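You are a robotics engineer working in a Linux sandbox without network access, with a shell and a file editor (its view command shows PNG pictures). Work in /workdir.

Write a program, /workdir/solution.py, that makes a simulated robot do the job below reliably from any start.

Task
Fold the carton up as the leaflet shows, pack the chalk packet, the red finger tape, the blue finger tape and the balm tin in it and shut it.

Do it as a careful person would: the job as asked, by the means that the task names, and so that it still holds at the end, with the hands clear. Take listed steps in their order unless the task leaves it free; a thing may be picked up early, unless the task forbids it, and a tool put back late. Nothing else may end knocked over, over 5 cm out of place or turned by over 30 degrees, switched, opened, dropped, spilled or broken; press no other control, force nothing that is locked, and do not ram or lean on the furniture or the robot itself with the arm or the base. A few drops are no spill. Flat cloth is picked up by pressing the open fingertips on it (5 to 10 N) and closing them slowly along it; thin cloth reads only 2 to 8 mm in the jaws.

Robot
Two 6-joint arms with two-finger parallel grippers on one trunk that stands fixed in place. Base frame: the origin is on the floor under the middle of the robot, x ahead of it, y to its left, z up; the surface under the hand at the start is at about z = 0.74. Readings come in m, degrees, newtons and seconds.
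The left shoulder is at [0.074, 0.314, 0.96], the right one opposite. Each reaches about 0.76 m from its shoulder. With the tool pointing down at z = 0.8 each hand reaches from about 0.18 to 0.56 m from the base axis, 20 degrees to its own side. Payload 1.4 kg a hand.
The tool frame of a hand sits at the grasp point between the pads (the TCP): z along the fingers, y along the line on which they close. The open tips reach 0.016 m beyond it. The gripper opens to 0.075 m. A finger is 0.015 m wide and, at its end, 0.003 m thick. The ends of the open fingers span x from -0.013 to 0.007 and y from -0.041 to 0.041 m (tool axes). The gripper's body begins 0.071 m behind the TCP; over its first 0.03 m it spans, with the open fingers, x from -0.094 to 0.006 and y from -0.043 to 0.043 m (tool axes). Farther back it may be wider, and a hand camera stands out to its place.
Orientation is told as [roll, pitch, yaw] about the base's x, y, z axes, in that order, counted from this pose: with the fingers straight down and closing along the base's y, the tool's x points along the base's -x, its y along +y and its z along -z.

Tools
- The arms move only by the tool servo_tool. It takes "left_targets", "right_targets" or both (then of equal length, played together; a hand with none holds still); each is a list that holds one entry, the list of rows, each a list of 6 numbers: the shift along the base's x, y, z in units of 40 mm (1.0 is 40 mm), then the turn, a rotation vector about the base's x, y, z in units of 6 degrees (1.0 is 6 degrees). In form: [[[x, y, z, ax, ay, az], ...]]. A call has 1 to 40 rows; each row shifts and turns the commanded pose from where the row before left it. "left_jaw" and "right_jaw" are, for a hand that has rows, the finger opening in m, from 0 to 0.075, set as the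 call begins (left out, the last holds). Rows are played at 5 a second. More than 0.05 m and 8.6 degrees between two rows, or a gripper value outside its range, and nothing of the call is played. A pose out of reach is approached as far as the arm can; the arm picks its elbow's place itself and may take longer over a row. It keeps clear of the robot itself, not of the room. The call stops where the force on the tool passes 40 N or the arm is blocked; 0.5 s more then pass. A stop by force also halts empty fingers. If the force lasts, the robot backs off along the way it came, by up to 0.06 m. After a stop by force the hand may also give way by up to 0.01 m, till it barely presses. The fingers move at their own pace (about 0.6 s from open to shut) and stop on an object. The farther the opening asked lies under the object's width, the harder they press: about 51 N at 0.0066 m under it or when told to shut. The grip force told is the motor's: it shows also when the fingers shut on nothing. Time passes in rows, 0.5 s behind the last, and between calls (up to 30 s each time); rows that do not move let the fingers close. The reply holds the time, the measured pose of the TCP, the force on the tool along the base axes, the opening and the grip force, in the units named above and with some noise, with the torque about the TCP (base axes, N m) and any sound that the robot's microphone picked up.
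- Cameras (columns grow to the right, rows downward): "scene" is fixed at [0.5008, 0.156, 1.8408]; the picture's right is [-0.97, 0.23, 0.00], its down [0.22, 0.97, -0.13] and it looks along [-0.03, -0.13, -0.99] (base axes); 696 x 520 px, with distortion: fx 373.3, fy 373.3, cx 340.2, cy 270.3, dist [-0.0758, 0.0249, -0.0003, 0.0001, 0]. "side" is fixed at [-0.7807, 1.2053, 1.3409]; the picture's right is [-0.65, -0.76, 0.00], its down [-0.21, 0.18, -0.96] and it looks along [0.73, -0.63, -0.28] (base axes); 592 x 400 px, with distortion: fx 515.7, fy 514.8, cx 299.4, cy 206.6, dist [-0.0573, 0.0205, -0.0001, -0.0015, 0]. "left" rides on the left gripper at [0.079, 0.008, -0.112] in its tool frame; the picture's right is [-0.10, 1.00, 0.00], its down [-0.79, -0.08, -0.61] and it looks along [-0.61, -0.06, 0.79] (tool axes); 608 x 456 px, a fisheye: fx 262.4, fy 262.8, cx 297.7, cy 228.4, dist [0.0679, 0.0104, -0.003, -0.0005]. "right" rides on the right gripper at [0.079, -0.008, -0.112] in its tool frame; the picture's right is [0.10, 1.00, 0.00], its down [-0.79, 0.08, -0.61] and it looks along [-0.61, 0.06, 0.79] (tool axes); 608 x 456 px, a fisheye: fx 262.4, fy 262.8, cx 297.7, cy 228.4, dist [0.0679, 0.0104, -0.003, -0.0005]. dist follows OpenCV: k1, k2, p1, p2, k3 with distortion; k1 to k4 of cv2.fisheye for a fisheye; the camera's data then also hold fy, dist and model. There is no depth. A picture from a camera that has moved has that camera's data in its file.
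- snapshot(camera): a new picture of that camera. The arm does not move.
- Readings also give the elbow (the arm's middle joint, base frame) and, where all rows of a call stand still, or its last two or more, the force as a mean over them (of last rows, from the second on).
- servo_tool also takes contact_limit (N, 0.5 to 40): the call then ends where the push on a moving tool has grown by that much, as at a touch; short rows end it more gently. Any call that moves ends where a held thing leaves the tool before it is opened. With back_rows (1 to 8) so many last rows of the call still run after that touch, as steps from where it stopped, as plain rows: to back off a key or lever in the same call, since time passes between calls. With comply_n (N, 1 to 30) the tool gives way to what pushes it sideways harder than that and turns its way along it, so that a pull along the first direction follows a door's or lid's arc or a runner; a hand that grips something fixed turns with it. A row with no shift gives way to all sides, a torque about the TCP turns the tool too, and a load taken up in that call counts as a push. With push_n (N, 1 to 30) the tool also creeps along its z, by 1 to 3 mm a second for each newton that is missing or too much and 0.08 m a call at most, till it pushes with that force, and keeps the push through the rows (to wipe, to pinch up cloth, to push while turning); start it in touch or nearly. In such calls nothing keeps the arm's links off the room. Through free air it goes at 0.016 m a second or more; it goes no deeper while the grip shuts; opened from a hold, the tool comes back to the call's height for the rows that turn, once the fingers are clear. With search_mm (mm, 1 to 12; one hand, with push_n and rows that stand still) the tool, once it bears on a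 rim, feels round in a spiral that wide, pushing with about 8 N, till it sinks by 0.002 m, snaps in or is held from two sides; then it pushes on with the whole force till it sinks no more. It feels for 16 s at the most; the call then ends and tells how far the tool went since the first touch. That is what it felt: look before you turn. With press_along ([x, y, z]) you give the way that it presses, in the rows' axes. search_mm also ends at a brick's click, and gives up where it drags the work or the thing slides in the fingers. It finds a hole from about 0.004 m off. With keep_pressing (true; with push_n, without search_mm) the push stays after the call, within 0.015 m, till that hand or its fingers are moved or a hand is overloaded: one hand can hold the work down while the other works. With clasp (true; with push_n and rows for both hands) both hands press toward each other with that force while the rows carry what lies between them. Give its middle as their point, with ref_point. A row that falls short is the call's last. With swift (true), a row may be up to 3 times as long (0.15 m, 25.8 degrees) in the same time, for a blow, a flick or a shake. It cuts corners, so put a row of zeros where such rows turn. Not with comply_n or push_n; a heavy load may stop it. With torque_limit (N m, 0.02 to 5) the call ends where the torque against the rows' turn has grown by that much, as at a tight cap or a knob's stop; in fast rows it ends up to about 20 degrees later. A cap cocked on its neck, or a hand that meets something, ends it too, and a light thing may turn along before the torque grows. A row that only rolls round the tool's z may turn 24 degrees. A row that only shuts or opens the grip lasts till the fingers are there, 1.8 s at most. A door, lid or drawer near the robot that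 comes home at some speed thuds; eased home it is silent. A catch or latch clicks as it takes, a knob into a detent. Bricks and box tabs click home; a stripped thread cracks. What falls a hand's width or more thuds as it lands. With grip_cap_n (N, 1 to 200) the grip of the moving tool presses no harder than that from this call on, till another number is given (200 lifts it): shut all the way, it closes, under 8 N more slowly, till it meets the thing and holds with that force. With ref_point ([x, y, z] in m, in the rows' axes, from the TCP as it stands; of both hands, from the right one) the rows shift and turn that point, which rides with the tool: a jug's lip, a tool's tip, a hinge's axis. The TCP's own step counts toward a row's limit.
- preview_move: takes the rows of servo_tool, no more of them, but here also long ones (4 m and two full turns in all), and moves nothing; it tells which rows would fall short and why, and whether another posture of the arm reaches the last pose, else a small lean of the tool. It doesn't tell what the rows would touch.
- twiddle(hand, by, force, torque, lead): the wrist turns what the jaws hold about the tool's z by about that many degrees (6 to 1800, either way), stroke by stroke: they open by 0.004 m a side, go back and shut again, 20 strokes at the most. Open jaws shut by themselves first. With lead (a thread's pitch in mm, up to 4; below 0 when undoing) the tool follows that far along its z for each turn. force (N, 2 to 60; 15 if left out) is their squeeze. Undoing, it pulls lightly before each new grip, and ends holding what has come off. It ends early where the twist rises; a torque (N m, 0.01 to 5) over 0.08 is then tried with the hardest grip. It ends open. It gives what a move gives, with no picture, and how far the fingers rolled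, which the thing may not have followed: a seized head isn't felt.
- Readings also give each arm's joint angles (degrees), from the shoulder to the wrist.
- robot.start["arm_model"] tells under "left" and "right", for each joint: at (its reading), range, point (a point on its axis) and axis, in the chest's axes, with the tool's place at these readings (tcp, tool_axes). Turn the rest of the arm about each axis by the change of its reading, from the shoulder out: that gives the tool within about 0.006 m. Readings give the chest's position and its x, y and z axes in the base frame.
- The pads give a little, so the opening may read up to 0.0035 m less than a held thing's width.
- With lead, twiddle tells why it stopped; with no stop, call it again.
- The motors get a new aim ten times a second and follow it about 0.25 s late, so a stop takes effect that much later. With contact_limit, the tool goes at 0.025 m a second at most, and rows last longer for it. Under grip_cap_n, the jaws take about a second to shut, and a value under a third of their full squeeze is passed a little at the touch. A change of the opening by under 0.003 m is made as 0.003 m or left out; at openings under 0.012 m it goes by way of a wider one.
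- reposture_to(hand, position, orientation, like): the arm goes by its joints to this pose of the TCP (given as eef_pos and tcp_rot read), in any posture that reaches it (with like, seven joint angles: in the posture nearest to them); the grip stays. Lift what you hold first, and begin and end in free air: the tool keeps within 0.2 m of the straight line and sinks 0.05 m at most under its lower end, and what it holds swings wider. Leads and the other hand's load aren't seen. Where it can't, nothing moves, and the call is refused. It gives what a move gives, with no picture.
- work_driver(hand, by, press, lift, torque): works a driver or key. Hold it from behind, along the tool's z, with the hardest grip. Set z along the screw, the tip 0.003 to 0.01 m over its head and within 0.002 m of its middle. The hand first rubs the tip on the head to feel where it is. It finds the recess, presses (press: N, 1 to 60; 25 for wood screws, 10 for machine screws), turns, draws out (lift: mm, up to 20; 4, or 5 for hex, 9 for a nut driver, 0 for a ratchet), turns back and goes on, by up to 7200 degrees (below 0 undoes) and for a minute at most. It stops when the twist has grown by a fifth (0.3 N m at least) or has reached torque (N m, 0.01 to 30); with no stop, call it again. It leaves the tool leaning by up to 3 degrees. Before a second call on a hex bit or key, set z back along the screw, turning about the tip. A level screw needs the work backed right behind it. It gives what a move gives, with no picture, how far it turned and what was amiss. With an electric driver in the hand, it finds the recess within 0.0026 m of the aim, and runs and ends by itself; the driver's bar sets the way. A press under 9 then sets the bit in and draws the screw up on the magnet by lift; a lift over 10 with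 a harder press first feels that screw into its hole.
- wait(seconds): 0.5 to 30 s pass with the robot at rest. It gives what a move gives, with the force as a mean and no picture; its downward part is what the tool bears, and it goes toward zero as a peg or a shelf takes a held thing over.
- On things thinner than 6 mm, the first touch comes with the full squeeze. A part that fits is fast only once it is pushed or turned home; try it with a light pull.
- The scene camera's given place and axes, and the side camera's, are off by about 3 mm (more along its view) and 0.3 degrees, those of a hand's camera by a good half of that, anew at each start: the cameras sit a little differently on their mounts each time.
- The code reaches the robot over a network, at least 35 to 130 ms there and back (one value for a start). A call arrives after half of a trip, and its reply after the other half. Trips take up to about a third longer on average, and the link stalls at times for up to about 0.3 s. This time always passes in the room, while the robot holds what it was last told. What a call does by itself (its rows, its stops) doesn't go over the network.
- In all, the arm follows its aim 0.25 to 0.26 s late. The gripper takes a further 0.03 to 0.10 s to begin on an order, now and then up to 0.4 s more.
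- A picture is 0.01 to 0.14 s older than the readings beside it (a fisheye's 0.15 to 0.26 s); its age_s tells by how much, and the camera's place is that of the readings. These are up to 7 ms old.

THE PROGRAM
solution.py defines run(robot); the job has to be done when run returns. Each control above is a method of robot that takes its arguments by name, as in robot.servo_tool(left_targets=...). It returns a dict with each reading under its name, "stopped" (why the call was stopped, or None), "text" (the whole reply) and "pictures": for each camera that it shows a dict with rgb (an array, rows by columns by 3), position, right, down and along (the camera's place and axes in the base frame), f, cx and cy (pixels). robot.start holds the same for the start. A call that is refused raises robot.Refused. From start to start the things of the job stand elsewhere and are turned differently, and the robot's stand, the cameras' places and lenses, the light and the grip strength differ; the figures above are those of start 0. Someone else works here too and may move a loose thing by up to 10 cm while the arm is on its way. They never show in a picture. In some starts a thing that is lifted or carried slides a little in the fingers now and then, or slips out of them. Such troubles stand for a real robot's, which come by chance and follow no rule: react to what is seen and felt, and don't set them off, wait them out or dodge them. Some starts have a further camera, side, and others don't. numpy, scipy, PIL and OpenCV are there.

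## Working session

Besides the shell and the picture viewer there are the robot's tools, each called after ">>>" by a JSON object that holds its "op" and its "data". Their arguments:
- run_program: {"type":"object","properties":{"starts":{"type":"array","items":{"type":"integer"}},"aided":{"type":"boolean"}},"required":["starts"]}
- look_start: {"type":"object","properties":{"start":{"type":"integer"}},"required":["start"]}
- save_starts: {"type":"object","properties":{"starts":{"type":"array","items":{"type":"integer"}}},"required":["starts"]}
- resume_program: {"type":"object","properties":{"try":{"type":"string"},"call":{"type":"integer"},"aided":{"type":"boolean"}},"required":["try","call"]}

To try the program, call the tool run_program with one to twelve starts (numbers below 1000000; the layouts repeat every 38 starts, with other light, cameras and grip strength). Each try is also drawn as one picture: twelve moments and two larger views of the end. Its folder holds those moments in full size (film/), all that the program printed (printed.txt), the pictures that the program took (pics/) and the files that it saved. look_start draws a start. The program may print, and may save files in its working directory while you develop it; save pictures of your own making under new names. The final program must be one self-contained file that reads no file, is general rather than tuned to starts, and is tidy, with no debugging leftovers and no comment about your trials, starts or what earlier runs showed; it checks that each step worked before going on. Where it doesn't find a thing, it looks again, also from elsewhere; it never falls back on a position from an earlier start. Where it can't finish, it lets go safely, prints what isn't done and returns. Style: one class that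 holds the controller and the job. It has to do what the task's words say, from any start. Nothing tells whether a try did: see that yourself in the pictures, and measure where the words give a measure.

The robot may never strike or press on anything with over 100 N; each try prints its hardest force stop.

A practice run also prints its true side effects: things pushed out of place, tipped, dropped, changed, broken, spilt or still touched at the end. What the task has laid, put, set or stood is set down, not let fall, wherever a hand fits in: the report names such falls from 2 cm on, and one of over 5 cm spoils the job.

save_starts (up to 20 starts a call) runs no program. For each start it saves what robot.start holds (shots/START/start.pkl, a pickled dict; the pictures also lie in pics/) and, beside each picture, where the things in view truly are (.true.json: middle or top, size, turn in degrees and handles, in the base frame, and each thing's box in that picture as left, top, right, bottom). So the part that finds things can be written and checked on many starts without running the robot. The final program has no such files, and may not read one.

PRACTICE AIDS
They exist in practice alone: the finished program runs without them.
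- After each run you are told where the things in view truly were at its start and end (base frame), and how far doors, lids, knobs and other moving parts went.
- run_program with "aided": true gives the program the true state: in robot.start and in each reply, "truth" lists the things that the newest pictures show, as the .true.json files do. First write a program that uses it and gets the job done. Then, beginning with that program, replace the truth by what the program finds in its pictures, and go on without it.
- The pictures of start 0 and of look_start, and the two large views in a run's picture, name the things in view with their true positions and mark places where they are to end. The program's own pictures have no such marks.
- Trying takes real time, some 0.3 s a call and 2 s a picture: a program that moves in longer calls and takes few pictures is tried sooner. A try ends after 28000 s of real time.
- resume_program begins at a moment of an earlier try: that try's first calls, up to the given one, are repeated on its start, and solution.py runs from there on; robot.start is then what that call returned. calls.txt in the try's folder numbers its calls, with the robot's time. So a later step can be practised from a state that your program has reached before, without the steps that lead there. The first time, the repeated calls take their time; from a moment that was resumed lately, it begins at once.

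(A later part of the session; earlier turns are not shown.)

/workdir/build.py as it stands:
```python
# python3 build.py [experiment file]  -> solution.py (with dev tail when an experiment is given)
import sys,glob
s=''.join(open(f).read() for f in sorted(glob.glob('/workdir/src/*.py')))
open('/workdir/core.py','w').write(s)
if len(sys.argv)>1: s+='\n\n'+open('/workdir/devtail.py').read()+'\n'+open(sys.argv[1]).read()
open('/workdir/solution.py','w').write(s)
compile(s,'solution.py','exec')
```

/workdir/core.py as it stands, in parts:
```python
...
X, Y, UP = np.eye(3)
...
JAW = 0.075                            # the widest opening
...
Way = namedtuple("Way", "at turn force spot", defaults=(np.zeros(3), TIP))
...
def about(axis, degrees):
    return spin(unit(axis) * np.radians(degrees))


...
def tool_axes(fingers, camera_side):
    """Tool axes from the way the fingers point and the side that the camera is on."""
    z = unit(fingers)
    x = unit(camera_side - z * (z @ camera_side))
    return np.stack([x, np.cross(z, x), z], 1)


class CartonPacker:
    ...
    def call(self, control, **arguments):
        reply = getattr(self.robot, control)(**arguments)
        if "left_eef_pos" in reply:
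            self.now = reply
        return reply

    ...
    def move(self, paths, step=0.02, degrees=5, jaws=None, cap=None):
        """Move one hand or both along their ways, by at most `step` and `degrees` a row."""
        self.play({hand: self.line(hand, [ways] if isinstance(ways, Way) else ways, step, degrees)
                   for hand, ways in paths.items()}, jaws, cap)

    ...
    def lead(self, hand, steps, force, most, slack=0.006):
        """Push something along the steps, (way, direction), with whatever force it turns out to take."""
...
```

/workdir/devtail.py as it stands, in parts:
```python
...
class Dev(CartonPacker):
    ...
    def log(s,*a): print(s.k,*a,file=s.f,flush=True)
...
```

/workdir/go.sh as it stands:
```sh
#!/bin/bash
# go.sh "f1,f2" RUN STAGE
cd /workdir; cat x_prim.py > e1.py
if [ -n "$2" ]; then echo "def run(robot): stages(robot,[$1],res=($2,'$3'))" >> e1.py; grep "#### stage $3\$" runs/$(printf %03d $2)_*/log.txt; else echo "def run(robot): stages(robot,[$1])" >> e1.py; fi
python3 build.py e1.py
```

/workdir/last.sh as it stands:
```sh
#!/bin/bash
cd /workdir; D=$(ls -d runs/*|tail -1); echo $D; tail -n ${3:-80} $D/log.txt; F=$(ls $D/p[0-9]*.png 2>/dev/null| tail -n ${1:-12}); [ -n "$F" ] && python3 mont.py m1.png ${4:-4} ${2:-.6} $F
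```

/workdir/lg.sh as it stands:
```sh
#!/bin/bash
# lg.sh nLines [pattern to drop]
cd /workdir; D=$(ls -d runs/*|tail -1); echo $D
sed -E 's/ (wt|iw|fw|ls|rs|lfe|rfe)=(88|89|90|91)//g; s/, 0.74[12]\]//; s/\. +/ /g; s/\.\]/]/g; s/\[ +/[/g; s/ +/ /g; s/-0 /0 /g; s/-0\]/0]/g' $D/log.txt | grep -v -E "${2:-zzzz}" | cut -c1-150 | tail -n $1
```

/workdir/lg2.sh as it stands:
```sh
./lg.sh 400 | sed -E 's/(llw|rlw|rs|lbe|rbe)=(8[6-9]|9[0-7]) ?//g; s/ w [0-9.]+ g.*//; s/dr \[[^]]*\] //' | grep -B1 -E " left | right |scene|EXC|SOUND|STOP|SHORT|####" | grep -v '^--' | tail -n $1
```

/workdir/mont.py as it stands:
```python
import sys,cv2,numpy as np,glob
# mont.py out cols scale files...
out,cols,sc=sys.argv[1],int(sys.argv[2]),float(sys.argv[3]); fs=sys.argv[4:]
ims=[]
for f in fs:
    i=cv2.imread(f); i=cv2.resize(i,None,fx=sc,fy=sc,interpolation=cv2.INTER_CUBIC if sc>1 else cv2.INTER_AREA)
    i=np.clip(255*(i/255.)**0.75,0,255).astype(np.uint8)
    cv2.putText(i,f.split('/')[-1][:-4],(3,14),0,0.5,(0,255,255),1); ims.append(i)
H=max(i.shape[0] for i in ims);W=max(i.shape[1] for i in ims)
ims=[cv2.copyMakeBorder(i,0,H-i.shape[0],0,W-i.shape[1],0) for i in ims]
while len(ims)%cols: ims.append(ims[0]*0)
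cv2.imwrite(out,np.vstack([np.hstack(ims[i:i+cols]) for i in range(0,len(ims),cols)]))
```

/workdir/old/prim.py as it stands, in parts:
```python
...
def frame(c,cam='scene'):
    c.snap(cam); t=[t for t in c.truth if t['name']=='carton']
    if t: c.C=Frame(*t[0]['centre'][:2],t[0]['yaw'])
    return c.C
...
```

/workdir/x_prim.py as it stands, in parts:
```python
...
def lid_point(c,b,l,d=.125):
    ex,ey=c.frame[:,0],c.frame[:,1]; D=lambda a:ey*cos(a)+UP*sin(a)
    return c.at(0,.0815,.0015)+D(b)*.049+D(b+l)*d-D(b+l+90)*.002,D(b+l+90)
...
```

>>> {"op": "resume_program", "data": {"try": "runs/062_start23", "call": 755, "aided": true}}

```text
start 23: the program ran to its end; ended at 961 s after 35 calls; force stops 0; side effects: kit box front is still touched; kit box lid is still touched; kit box flap is still touched; picture: runs/064_start23/film.png
truly, at the start (base frame, m): carton middle [0.348, 0.058, 0.741], turned -174.0 degrees; chalk packet middle [0.317, 0.348, 0.752], turned -179.0 degrees; carton inside top [0.348, 0.057, 0.743], turned -174.0 degrees; finger tape middle [0.357, 0.425, 0.75], turned -7.0 degrees; finger tape middle [0.62, -0.343, 0.75], turned 4.0 degrees; balm tin middle [0.534, -0.228, 0.75], turned 34.0 degrees; carton inner wall middle [0.332, 0.219, 0.741], turned to -0.0 degrees (shut 90.0, open 0.0); carton wall top middle [0.335, 0.192, 0.741], turned to -0.0 degrees (shut 90.0, open 0.0); carton front wall middle [0.338, 0.164, 0.741], turned to -0.0 degrees (shut 90.0, open 0.0); carton left front ear middle [0.458, 0.177, 0.741], turned to -0.0 degrees (shut 90.0, open 0.0); carton right back ear middle [0.238, -0.059, 0.741], turned to 0.0 degrees (shut 90.0, open 0.0); carton right front ear middle [0.217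, 0.153, 0.741], turned to -0.0 degrees (shut 90.0, open 0.0); carton right lid wing middle [0.259, -0.162, 0.741], turned to 0.0 degrees (shut 90.0, open 0.0); carton back wall middle [0.359, -0.047, 0.741], turned to -0.0 degrees (shut 90.0, open 0.0); carton right side middle [0.228, 0.046, 0.741], turned to 0.0 degrees (shut 90.0, open 0.0); carton lid middle [0.369, -0.148, 0.741], turned to 0.0 degrees (shut 90.0, open 0.0)
truly, at the end (base frame, m): carton middle [0.387, 0.032, 0.741], turned 179.0 degrees; chalk packet middle [0.317, 0.348, 0.752], turned -179.0 degrees; finger tape middle [0.357, 0.425, 0.75], turned -7.0 degrees; finger tape middle [0.62, -0.343, 0.75], turned 4.0 degrees; balm tin middle [0.534, -0.228, 0.75], turned 34.0 degrees; carton lid flap middle [0.387, 0.079, 0.884], turned to 56.4 degrees (shut 90.0, open 0.0); carton wall top middle [0.387, 0.111, 0.791], turned to 88.9 degrees (shut 90.0, open 0.0); carton front wall middle [0.387, 0.114, 0.766], turned to 89.5 degrees (shut 90.0, open 0.0); carton inner wall middle [0.387, 0.107, 0.767], turned to 90.3 degrees (shut 90.0, open 0.0); carton lid middle [0.386, 0.002, 0.84], turned to 57.6 degrees (shut 90.0, open 0.0); carton right lid wing middle [0.295, 0.017, 0.828], turned to 90.5 degrees (shut 90.0, open 0.0); carton left side middle [0.483, 0.031, 0.766], turned to 90.1 degrees (shut 90.0, open 0.0); carton left lid wing middle [0.476, 0.015, 0.828], turned to 97.0 degrees (shut 90.0, open 0.0); carton right side middle [0.291, 0.033, 0.766], turned to 91.5 degrees (shut 90.0, open 0.0); carton right back ear middle [0.317, -0.043, 0.765], turned to 94.2 degrees (shut 90.0, open 0.0); carton back wall middle [0.386, -0.053, 0.766], turned to 81.7 degrees (shut 90.0, open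 0.0)
truly, parts that move: carton inner wall turns from 90 (shut) to 0 (open) degrees: -0 at the start, -0 to 90.3 on the way, 90.3 at the end; carton wall top turns from 90 (shut) to 0 (open) degrees: -0 at the start, -0 to 88.9 on the way, 88.9 at the end; carton front wall turns from 90 (shut) to 0 (open) degrees: -0 at the start, -0 to 89.5 on the way, 89.5 at the end; carton left front ear turns from 90 (shut) to 0 (open) degrees: -0 at the start, -0 to -0 on the way, -0 at the end; carton right back ear turns from 90 (shut) to 0 (open) degrees: 0 at the start, 0 to 94.2 on the way, 94.2 at the end; carton right front ear turns from 90 (shut) to 0 (open) degrees: -0 at the start, -0 to -0 on the way, -0 at the end; carton right lid wing turns from 90 (shut) to 0 (open) degrees: 0 at the start, 0 to 90.5 on the way, 90.5 at the end; carton back wall turns from 90 (shut) to 0 (open) degrees: -0 at the start, -0 to 90.7 on the way, 81.7 at the end
```

```bash
cd /workdir && ./lg2.sh 44; ./last.sh 10 .45 0 5
```

```text
runs/064_start23
755 #### stage shut
767 r [362 -42 911] err [-0.2 -1.7 -4.3] F [0 0 1]
768 left lf=59 l=6 bw=89 ([0.387, 0.032, 179.0, 0)
782 r [362 42 853] err [0 -4.4 13.4] F [1 3 -9]
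783 left lf=56 l=56 bw=91 ([0.387, 0.032, 179.0, 0)
787 r [363 64 870] err [1.3 -14 25.4] F [2 8 -15]
789 !! STOP stopped in row 1 (right hand): the arm was blocked; the commanded pose is now the measured one
789 EXC [('stages', 373), ('shut', 650), ('track', 665), ('move', 244), ('play', 356), ('play', 269), ('send', 300)] Fault('stopped in row 1 (right ha
790 scene lf=56 l=58 bw=82 ([0.387, 0.032, 179.0, 0)
runs/064_start23
```

```bash
cd /workdir && python3 mont.py m1.png 3 1 runs/064_start23/p0783le.png runs/064_start23/p0790sc.png runs/064_start23/film/$(ls runs/064_start23/film | tail -1); ./lg.sh 22 | cut -c1-90
```

```text
runs/064_start23
755 #### stage shut
757 r [357 -253 828] err [-5.3 1.3 -0.4] dr [0 1 0] F [0 -1 1] w 74.9 g 0.0
759 r [362 -190 861] err [0.3 13.8 32.5] dr [7 -1 1] F [4 5 -14] w 74.9 g 1.0
761 r [363 -147 889] err [1.5 7.5 8.5] dr [1 -1 1] F [0 -1 2] w 74.9 g 0.0
763 r [363 -114 906] err [1.5 1.2 3.7] dr [0 -1 0] F [0 0 1] w 74.9 g 0.0
765 r [363 -71 911] err [1 -0.6 -3.2] dr [-1 0 0] F [0 0 1] w 74.9 g 0.6
767 r [362 -42 911] err [-0.2 -1.7 -4.3] dr [-1 0 0] F [0 0 1] w 74.9 g 0.0
768 left lf=59 l=6 rlw=90 llw=97 rs=92 lbe=90 bw=89 ([0.387, 0.032, 179.0, 0)
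770 r [361 -12 904] err [-0.9 -2.7 -2.3] dr [-1 0 0] F [0 1 0] w 74.9 g 1.0
772 r [361 5 884] err [-1 -11.5 -3.8] dr [-2 0 0] F [0 3 -1] w 74.9 g 1.0
774 r [361 6 884] err [-0.8 -10.7 -4.8] dr [-3 0 0] F [0 4 -1] w 74.9 g 1.7
776 r [361 6 884] err [-0.8 -10.5 -4.5] dr [-3 0 0] F [0 5 -1] w 75.2 g 1.4
778 r [361 25 870] err [-0.7 -8.5 1.6] dr [-2 0 0] F [0 4 -4] w 75.2 g 1.5
780 r [362 39 856] err [-0.5 -3.6 5.4] dr [-1 0 0] F [0 3 -6] w 75.2 g 1.2
782 r [362 42 853] err [0 -4.4 13.4] dr [-1 -1 0] F [1 3 -9] w 75.2 g 1.5
783 left lf=56 l=56 rlw=90 llw=97 rs=92 rbe=94 bw=91 ([0.387, 0.032, 179.0, 0)
785 r [364 64 870] err [2 -14.4 24.8] dr [-3 -2 -1] F [1 6 -10] w 75.2 g 1.7
787 r [363 64 870] err [1.3 -14 25.4] dr [-3 -2 -1] F [2 8 -15] w 75.2 g 1.7
789 !! STOP stopped in row 1 (right hand): the arm was blocked; the commanded pose is now 
789 EXC [('stages', 373), ('shut', 650), ('track', 665), ('move', 244), ('play', 356), ('p
790 scene lf=56 l=58 rlw=90 llw=97 rs=92 rbe=94 bw=82 lbe=89 ([0.387, 0.032, 179.0, 0)
```

View /workdir/m1.png

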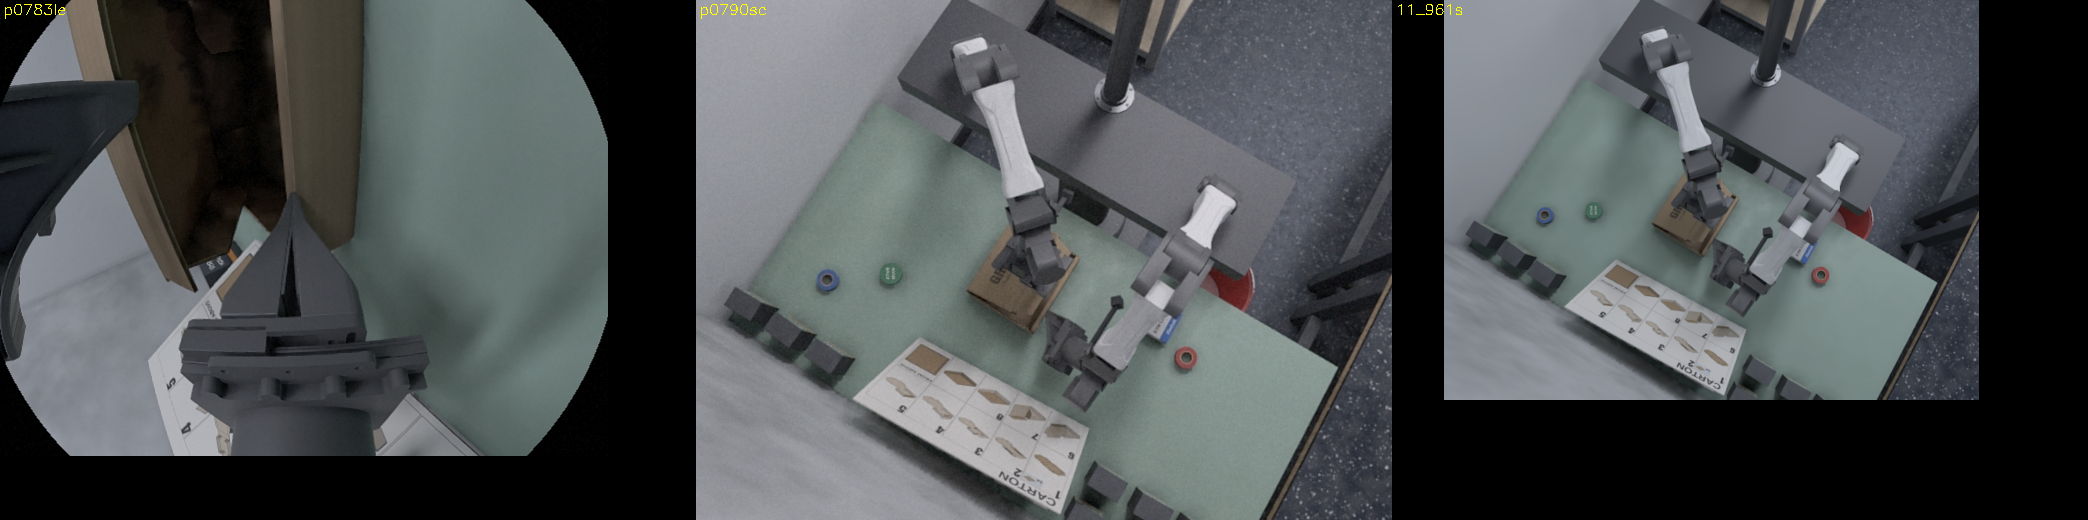

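```bash
cd /workdir && sed -n 1,22p runs/063_start23/log.txt | sed -E 's/\. +/ /g; s/\.\]/]/g; s/\[ +/[/g; s/ +/ /g' | cut -c1-100; grep -E "^(77[2468]|78[02]) servo" runs/064_start23/texts.txt | cut -c1-50; grep -A16 "^776 servo" runs/064_start23/texts.txt | cut -c1-400 | head -20
```

```text
755 #### stage shut
757 r [359 -253 827] err [-3 0.5 -0.8] dr [-0 0 0] F [0 -1 1] w 74.9 g 0.1
759 r [357 -191 858] err [-4.6 12.5 30.2] dr [7 1 -2] F [-0 3 -12] w 74.9 g 1.0
761 r [360 -147 886] err [-2 7 5.7] dr [1 0 0] F [1 -0 1] w 74.9 g 0.2
763 r [363 -113 904] err [1.3 1.7 1.6] dr [-0 -0 0] F [0 -0 1] w 74.9 g 0.0
765 r [362 -69 914] err [0.3 1.7 -0.2] dr [0 0 0] F [0 -0 0] w 74.9 g 0.1
767 r [362 -40 914] err [-0.2 0.4 -0.8] dr [-0 0 0] F [0 -0 0] w 74.9 g 0.6
768 left lf=59 wt=89 fw=89 l=6 rlw=90 ls=90 llw=97 bw=89 rbe=94 rs=92 ([0.386, 0.033, 0.753], 179.0,
770 r [361 -8 908] err [-0.8 1.4 1.8] dr [0 0 -0] F [0 -0 -1] w 74.9 g 0.4
772 r [363 19 893] err [1 2.3 5 ] dr [1 0 -0] F [0 0 -2] w 74.9 g 0.0
774 r [363 39 873] err [0.9 4.8 5.2] dr [1 -0 0] F [0 -0 -1] w 74.9 g 0.4
776 r [363 48 856] err [0.9 5.7 5.4] dr [1 -1 0] F [-0 -1 -2] w 74.9 g 0.2
778 r [362 50 845] err [0.2 3.6 5.3] dr [1 -1 -0] F [-0 -0 -2] w 74.9 g 0.1
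779 left lf=59 wt=89 fw=89 l=62 rlw=90 llw=97 ls=90 rs=92 bw=90 rbe=94 ([0.386, 0.032, 0.753], 179.0
781 r [358 78 837] err [-4.2 0 -7.7] dr [-1 1 -0] F [0 0 0] w 74.9 g 0.1
783 r [357 78 836] err [-4.5 -0.2 -8.4] dr [-1 1 0] F [1 -0 1] w 74.9 g 0.3
785 r [359 77 839] err [-3.2 -0.8 -6.2] dr [-0 1 -0] F [1 -0 2] w 74.9 g 0.1
786 left wt=89 lf=59 l=67 fw=89 rlw=90 llw=97 ls=90 rs=92 rbe=94 bw=90 ([0.386, 0.032, 0.751], 179.0
788 r [365 78 850] err [3.3 4.7 9.7] dr [1 -1 0] F [0 0 -1] w 74.9 g 0.2
790 r [366 78 848] err [3.6 4.6 7.8] dr [1 -1 0] F [0 0 -1] w 74.9 g 0.3
792 r [366 78 844] err [3.8 4.2 3.9] dr [0 -1 0] F [0 0 -1] w 74.9 g 0.2
793 left lf=59 wt=89 l=64 fw=89 rlw=90 llw=97 ls=90 rs=92 bw=90 rbe=94 ([0.386, 0.031, 0.75], 179.0,
772 servo_tool time: 949.9
774 servo_tool time: 950.6
776 servo_tool time: 951.4
778 servo_tool time: 953.4
780 servo_tool time: 955.2
782 servo_tool time: 956.8
776 servo_tool time: 951.4
left_eef_pos: [0.4295, 0.1262, 0.791]
left_tcp_rot: [-55.0, -0.4, -0.9]
left_wrist_force: [-1.2, -0.1, 23.8]
left_torque: [-0.17, -0.08, 0.03]
left_width: 0.0
left_gripper_force: 41.7
left_joint angles: [5.3, 49.9, 0.0, 96.3, 27.2, 35.2, 7.6]
left_elbow: [0.281, 0.2802, 1.1301]
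right_eef_pos: [0.3576, 0.039, 0.9178]
right_tcp_rot: [26.9, -13.2, -8.7]
right_wrist_force: [-2.0, -6.8, 1.6]
right_torque: [-0.42, 0.0, 0.17]
right_width: 0.0752
right_gripper_force: 1.4
right_joint angles: [41.8, 21.5, 0.0, 97.9, 31.7, 82.5, 49.2]
right_elbow: [0.147, -0.2218, 1.2059]
```

```bash
cd /workdir && cat >> x_prim.py <<'E'
def dbg(c):
    h='right'; ex,ey=c.frame[:,0],c.frame[:,1]; F=1.5
    Rt=lambda t:about(ex,-t)@about(ey,15)@tool_axes(-UP,ex); T=np.array([0,np.sign(Rt(0)[:,1]@ey)*JAW/2,.016])
    def S(b,l,d,t):
        p,n=lid_point(c,b,l,d); return Way(p+ex*.025,Rt(t),spot=T),n
    w=S(30,0,.128,45)[0]; c.move({h:w._replace(at=w.at+ey*.05)}); c.move({h:w})
    F=c.lead(h,[S(b,5,.125,45) for b in(50,65,80,90)],F,5)
    for k in((20,.122,38),(35,.118,28),(48,.114,15),(58,.11,4),(64,.108,2)):
        F=c.lead(h,[S(90,*k)],F,4); c.call('snapshot',camera='left'); c.log({''.join(w[0] for w in n.split()):a for n,a in c.ang.items()}); c.call('snapshot',camera='right')
E
./go.sh "dbg" 62 shut
```

```text
755 #### stage shut
```

>>> {"op": "resume_program", "data": {"try": "runs/062_start23", "call": 755, "aided": true}}

```text
start 23: the program ran to its end; ended at 957 s after 36 calls; force stops 0; side effects: kit box front is still touched; kit box lid is still touched; kit box flap is still touched; picture: runs/065_start23/film.png
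truly, at the start (base frame, m): carton middle [0.348, 0.058, 0.741], turned -174.0 degrees; chalk packet middle [0.317, 0.348, 0.752], turned -179.0 degrees; carton inside top [0.348, 0.057, 0.743], turned -174.0 degrees; finger tape middle [0.357, 0.425, 0.75], turned -7.0 degrees; finger tape middle [0.62, -0.343, 0.75], turned 4.0 degrees; balm tin middle [0.534, -0.228, 0.75], turned 34.0 degrees; carton inner wall middle [0.332, 0.219, 0.741], turned to -0.0 degrees (shut 90.0, open 0.0); carton wall top middle [0.335, 0.192, 0.741], turned to -0.0 degrees (shut 90.0, open 0.0); carton front wall middle [0.338, 0.164, 0.741], turned to -0.0 degrees (shut 90.0, open 0.0); carton left front ear middle [0.458, 0.177, 0.741], turned to -0.0 degrees (shut 90.0, open 0.0); carton right back ear middle [0.238, -0.059, 0.741], turned to 0.0 degrees (shut 90.0, open 0.0); carton right front ear middle [0.217, 0.153, 0.741], turned to -0.0 degrees (shut 90.0, open 0.0); carton right lid wing middle [0.259, -0.162, 0.741], turned to 0.0 degrees (shut 90.0, open 0.0); carton back wall middle [0.359, -0.047, 0.741], turned to -0.0 degrees (shut 90.0, open 0.0); carton right side middle [0.228, 0.046, 0.741], turned to 0.0 degrees (shut 90.0, open 0.0); carton lid middle [0.369, -0.148, 0.741], turned to 0.0 degrees (shut 90.0, open 0.0)
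truly, at the end (base frame, m): carton middle [0.386, 0.032, 0.741], turned 179.0 degrees; chalk packet middle [0.317, 0.348, 0.752], turned -179.0 degrees; finger tape middle [0.357, 0.425, 0.75], turned -7.0 degrees; finger tape middle [0.62, -0.343, 0.75], turned 4.0 degrees; balm tin middle [0.534, -0.228, 0.75], turned 34.0 degrees; carton lid flap middle [0.387, 0.098, 0.866], turned to 56.3 degrees (shut 90.0, open 0.0); carton wall top middle [0.387, 0.111, 0.791], turned to 88.9 degrees (shut 90.0, open 0.0); carton front wall middle [0.387, 0.114, 0.766], turned to 89.4 degrees (shut 90.0, open 0.0); carton inner wall middle [0.387, 0.107, 0.767], turned to 90.3 degrees (shut 90.0, open 0.0); carton lid middle [0.386, 0.016, 0.832], turned to 56.4 degrees (shut 90.0, open 0.0); carton right lid wing middle [0.295, 0.03, 0.818], turned to 90.5 degrees (shut 90.0, open 0.0); carton left lid wing middle [0.476, 0.028, 0.818], turned to 97.0 degrees (shut 90.0, open 0.0); carton left side middle [0.483, 0.031, 0.766], turned to 90.1 degrees (shut 90.0, open 0.0); carton right side middle [0.291, 0.033, 0.766], turned to 91.5 degrees (shut 90.0, open 0.0); carton right back ear middle [0.317, -0.043, 0.765], turned to 94.2 degrees (shut 90.0, open 0.0); carton back wall middle [0.386, -0.049, 0.766], turned to 90.6 degrees (shut 90.0, open 0.0)
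truly, parts that move: carton inner wall turns from 90 (shut) to 0 (open) degrees: -0 at the start, -0 to 90.3 on the way, 90.3 at the end; carton wall top turns from 90 (shut) to 0 (open) degrees: -0 at the start, -0 to 88.9 on the way, 88.9 at the end; carton front wall turns from 90 (shut) to 0 (open) degrees: -0 at the start, -0 to 89.4 on the way, 89.4 at the end; carton left front ear turns from 90 (shut) to 0 (open) degrees: -0 at the start, -0 to -0 on the way, -0 at the end; carton right back ear turns from 90 (shut) to 0 (open) degrees: 0 at the start, 0 to 94.2 on the way, 94.2 at the end; carton right front ear turns from 90 (shut) to 0 (open) degrees: -0 at the start, -0 to -0 on the way, -0 at the end; carton right lid wing turns from 90 (shut) to 0 (open) degrees: 0 at the start, 0 to 90.5 on the way, 90.5 at the end; carton back wall turns from 90 (shut) to 0 (open) degrees: -0 at the start, -0 to 90.6 on the way, 90.6 at the end
```

```bash
cd /workdir && cat runs/065*/log.txt | grep -v " right " | grep -v " left " | sed -E "s/'//g; s/\. +/ /g; s/\.\]/]/g; s/\[ +/[/g; s/ +/ /g" | tail -n 16 | cut -c1-170; ./last.sh 10 .6 0 4
```

```text
763 r [364 -113 908] err [1.8 2.1 4.9] dr [0 -1 0] F [-0 -0 0] w 74.9 g 0.0
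765 r [363 -71 910] err [0.5 -0.4 -3.7] dr [-0 1 -0] F [-0 -0 1] w 74.9 g 0.6
767 r [362 -42 911] err [-0 -1.5 -4.3] dr [-1 1 -0] F [-0 -0 1] w 74.9 g 0.0
769 r [361 -12 903] err [-1.2 -2.3 -2.6] dr [-1 0 -0] F [-0 0 1] w 74.9 g 1.0
770 {iw: 90.3, wt: 88.9, fw: 89.4, lfe: 89.6, rbe: 94.2, rfe: 89.6, rlw: 90.5, bw: 90.6, rs: 91.5, l: 14.4, lf: 58.6, llw: 97.0, ls: 90.1, lbe: 87.2}
773 r [361 6 885] err [-1.2 -10.5 -3.7] dr [-2 0 -0] F [0 2 -1] w 74.9 g 1.2
775 r [361 6 884] err [-1 -10.1 -4.1] dr [-3 0 -0] F [0 3 -1] w 74.9 g 1.3
776 {iw: 90.3, wt: 88.9, fw: 89.4, lfe: 89.6, rbe: 94.2, rfe: 89.6, rlw: 90.5, bw: 90.6, rs: 91.5, l: 30.4, lf: 57.6, llw: 97.0, ls: 90.1, lbe: 87.2}
779 r [361 26 869] err [-1.1 -8 1.1] dr [-2 -0 -0] F [0 4 -4] w 75.2 g 1.7
781 r [361 26 869] err [-1 -7.5 1.2] dr [-2 -0 -0] F [0 4 -4] w 75.2 g 1.7
782 {iw: 90.3, wt: 88.9, fw: 89.4, lfe: 89.6, rbe: 94.2, rfe: 89.6, rlw: 90.5, bw: 90.6, rs: 91.5, l: 43.5, lf: 56.8, llw: 97.0, ls: 90.1, lbe: 87.2}
785 r [361 40 855] err [-0.5 -2.6 4.7] dr [-1 -1 -0] F [1 3 -6] w 75.2 g 1.9
786 {iw: 90.3, wt: 88.9, fw: 89.4, lfe: 89.6, rbe: 94.2, rfe: 89.6, rlw: 90.5, bw: 90.6, rs: 91.5, l: 54.1, lf: 56.5, llw: 97.0, ls: 90.1, lbe: 87.2}
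789 r [362 43 852] err [-0.3 -3.7 12.6] dr [-1 -1 -0] F [1 3 -9] w 75.2 g 1.7
790 {iw: 90.3, wt: 88.9, fw: 89.4, lfe: 89.6, rbe: 94.2, rfe: 89.6, rlw: 90.5, bw: 90.6, rs: 91.5, l: 56.4, lf: 56.3, llw: 97.0, ls: 90.1, lbe: 87.2}
791 #### stage end
runs/065_start23
```

View /workdir/m1.png

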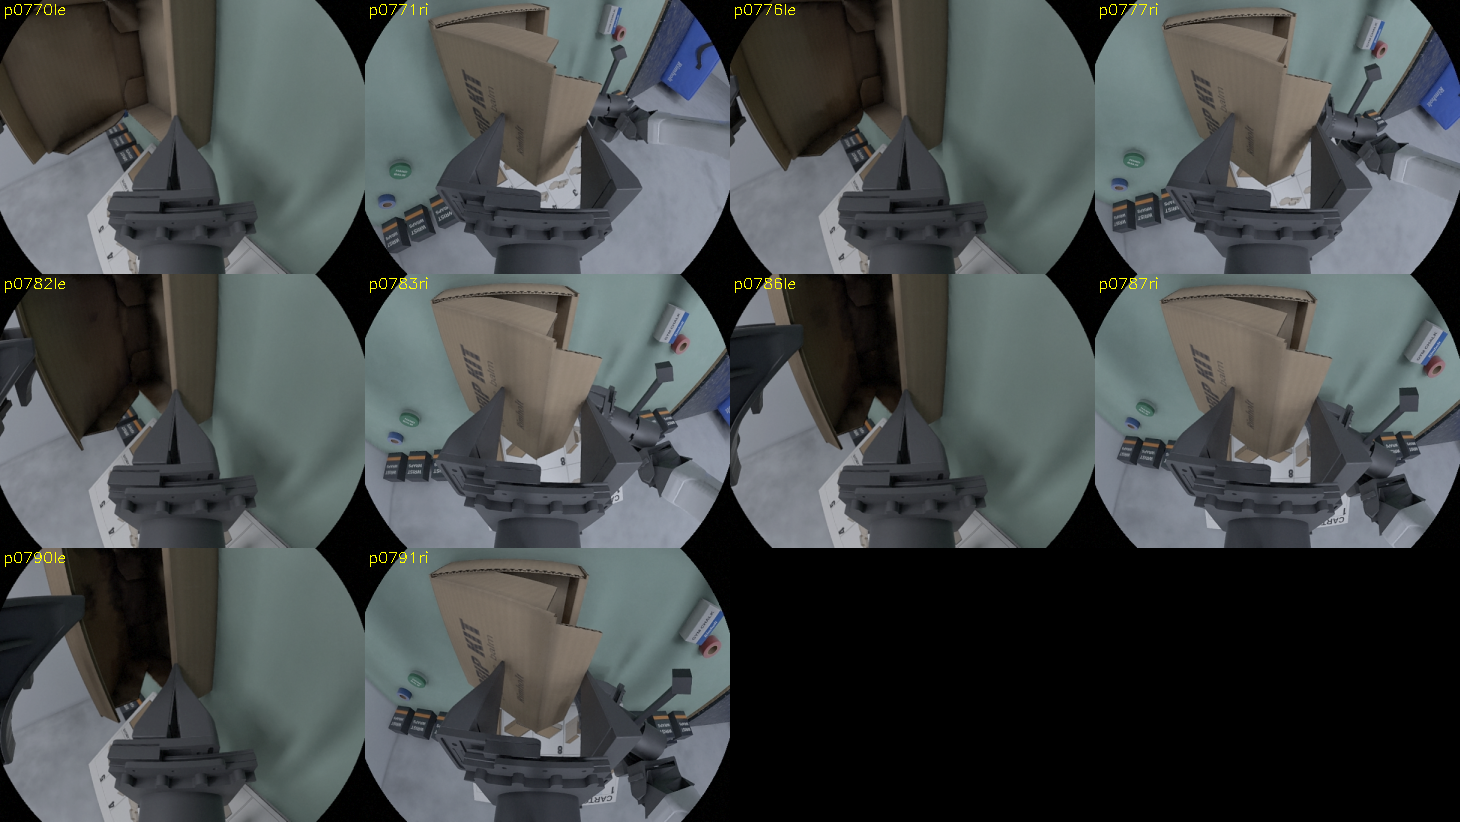

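```bash
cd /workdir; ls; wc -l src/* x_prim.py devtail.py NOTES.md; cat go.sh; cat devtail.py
```

```text
NOTES.md
__pycache__
build.py
cal23.pkl
cal24.pkl
cam.py
core.py
ctl.py
dev.py
devtail.py
e1.py
edge.py
fit0.py
go.sh
kin.py
last.sh
lg.sh
lg2.sh
m1.png
m2.png
mont.py
off.py
old
pics
runs
shots
solution.py
src
start0
summ.py
t1.py
tab.py
x_prim.py
z23left.npy
z23right.npy
   77 src/a_head.py
   11 src/b_class.py
  239 src/c_arm.py
  302 x_prim.py
   46 devtail.py
   58 NOTES.md
  733 total
#!/bin/bash
# go.sh "f1,f2" RUN STAGE
cd /workdir; cat x_prim.py > e1.py
if [ -n "$2" ]; then echo "def run(robot): stages(robot,[$1],res=($2,'$3'))" >> e1.py; grep "#### stage $3\$" runs/$(printf %03d $2)_*/log.txt; else echo "def run(robot): stages(robot,[$1])" >> e1.py; fi
python3 build.py e1.py
import pickle, os, glob, traceback
np.set_printoptions(precision=3,suppress=True,linewidth=200)
class Dev(CartonPacker):
    def __init__(s,robot,res=None):
        s.f=open('log.txt','w'); s.k=0; s.truth=robot.start.get('truth') or []; s.quiet=False; s.ang={}
        if res:
            d=glob.glob(f'/workdir/runs/{res[0]:03d}_*')[0]; s.__dict__.update(pickle.load(open(f'{d}/st_{res[1]}.pkl','rb'))); s.robot=robot
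        else: super().__init__(robot)
    def log(s,*a): print(s.k,*a,file=s.f,flush=True)
    def mark(s,name):
        s.log('#### stage',name); pickle.dump({k:v for k,v in vars(s).items() if k not in('robot','f')},open(f'st_{name}.pkl','wb'))
    def call(s,control,**a):
        s.k+=1; r=super().call(control,**a)
        print(s.k,control,r['text'],file=open('texts.txt','a'))
        if control=='preview_move' and 'would fall' in r['text']: s.log('!! SHORT',r['text'][:160])
        if control=='servo_tool':
            if r['stopped']: s.log('!! STOP',r['stopped'])
            for l in r['text'].split('\n'):
                if any(w in l for w in('sound','heard','click','thud')): s.log('   SOUND',l[-150:])
        if control=='snapshot':
            c=a['camera']; cv2.imwrite(f'p{s.k:04d}{c[:2]}.png',r['pictures'][c]['rgb'][...,::-1]); s.truth=r.get('truth') or []
            pickle.dump(dict(c=c,pic=r['pictures'][c],truth=s.truth,pose={h:s.pose(h) for h in HANDS},q={h:s.joints(h)-FLEX*s.load(h) for h in HANDS},now={k:v for k,v in r.items() if k not in('pictures','truth','text')}),open(f'p{s.k:04d}{c[:2]}.pkl','wb'))
            s.ang.update({t['name'][7:]:t['now'] for t in s.truth if 'now' in t})
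            s.log('   ',c,' '.join(f"{''.join(w[0] for w in t['name'].split()[1:])}={t['now']:.0f}" for t in s.truth if 'now' in t and abs(t['now'])>.5),*[(t['centre'],t['yaw'],t['tilt']) for t in s.truth if t['name']=='carton'])
        return r
    def play(s,plans,*a,**k):
        super().play(plans,*a,**k)
        if s.quiet: return
        for h in plans:
            t=s.arms[h].spot; w=s.aim(h,t); p=s.place_of(h,t)
            s.log(h[0],(p*1e3).round(),'err',((p-w.at)*1e3).round(1),'dr',np.degrees(between(w.turn,s.pose(h)[1])).round(),'F',s.push(h,t).round(),'w',round(s.width(h)*1e3,1),'g',s.now[h+'_gripper_force'])
    def peek(s,c='scene'):
        s.call('snapshot',camera=c)
        for t in s.truth:
            if t['name']=='carton': s.origin=np.r_[t['centre'][:2],TABLE]; s.frame=about(UP,t['yaw'])
    def at(s,x,y,z=0): return s.origin+s.frame@[x,y,z]
def stages(robot,L,res=None,seed=23):
    c=Dev(robot,res); on=True
    if not res and seed is not None:
        for h in HANDS: c.arms[h].error=np.load(f'/workdir/z{seed}{h}.npy')
    try:
        for f in L:
            on=on or f.__name__==res[1]
            if on: c.mark(f.__name__); f(c)
        c.mark('end')
    except Exception as x: c.log('EXC',[(f.name,f.lineno) for f in traceback.extract_tb(x.__traceback__)],repr(x)); c.call('snapshot',camera='scene')
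```

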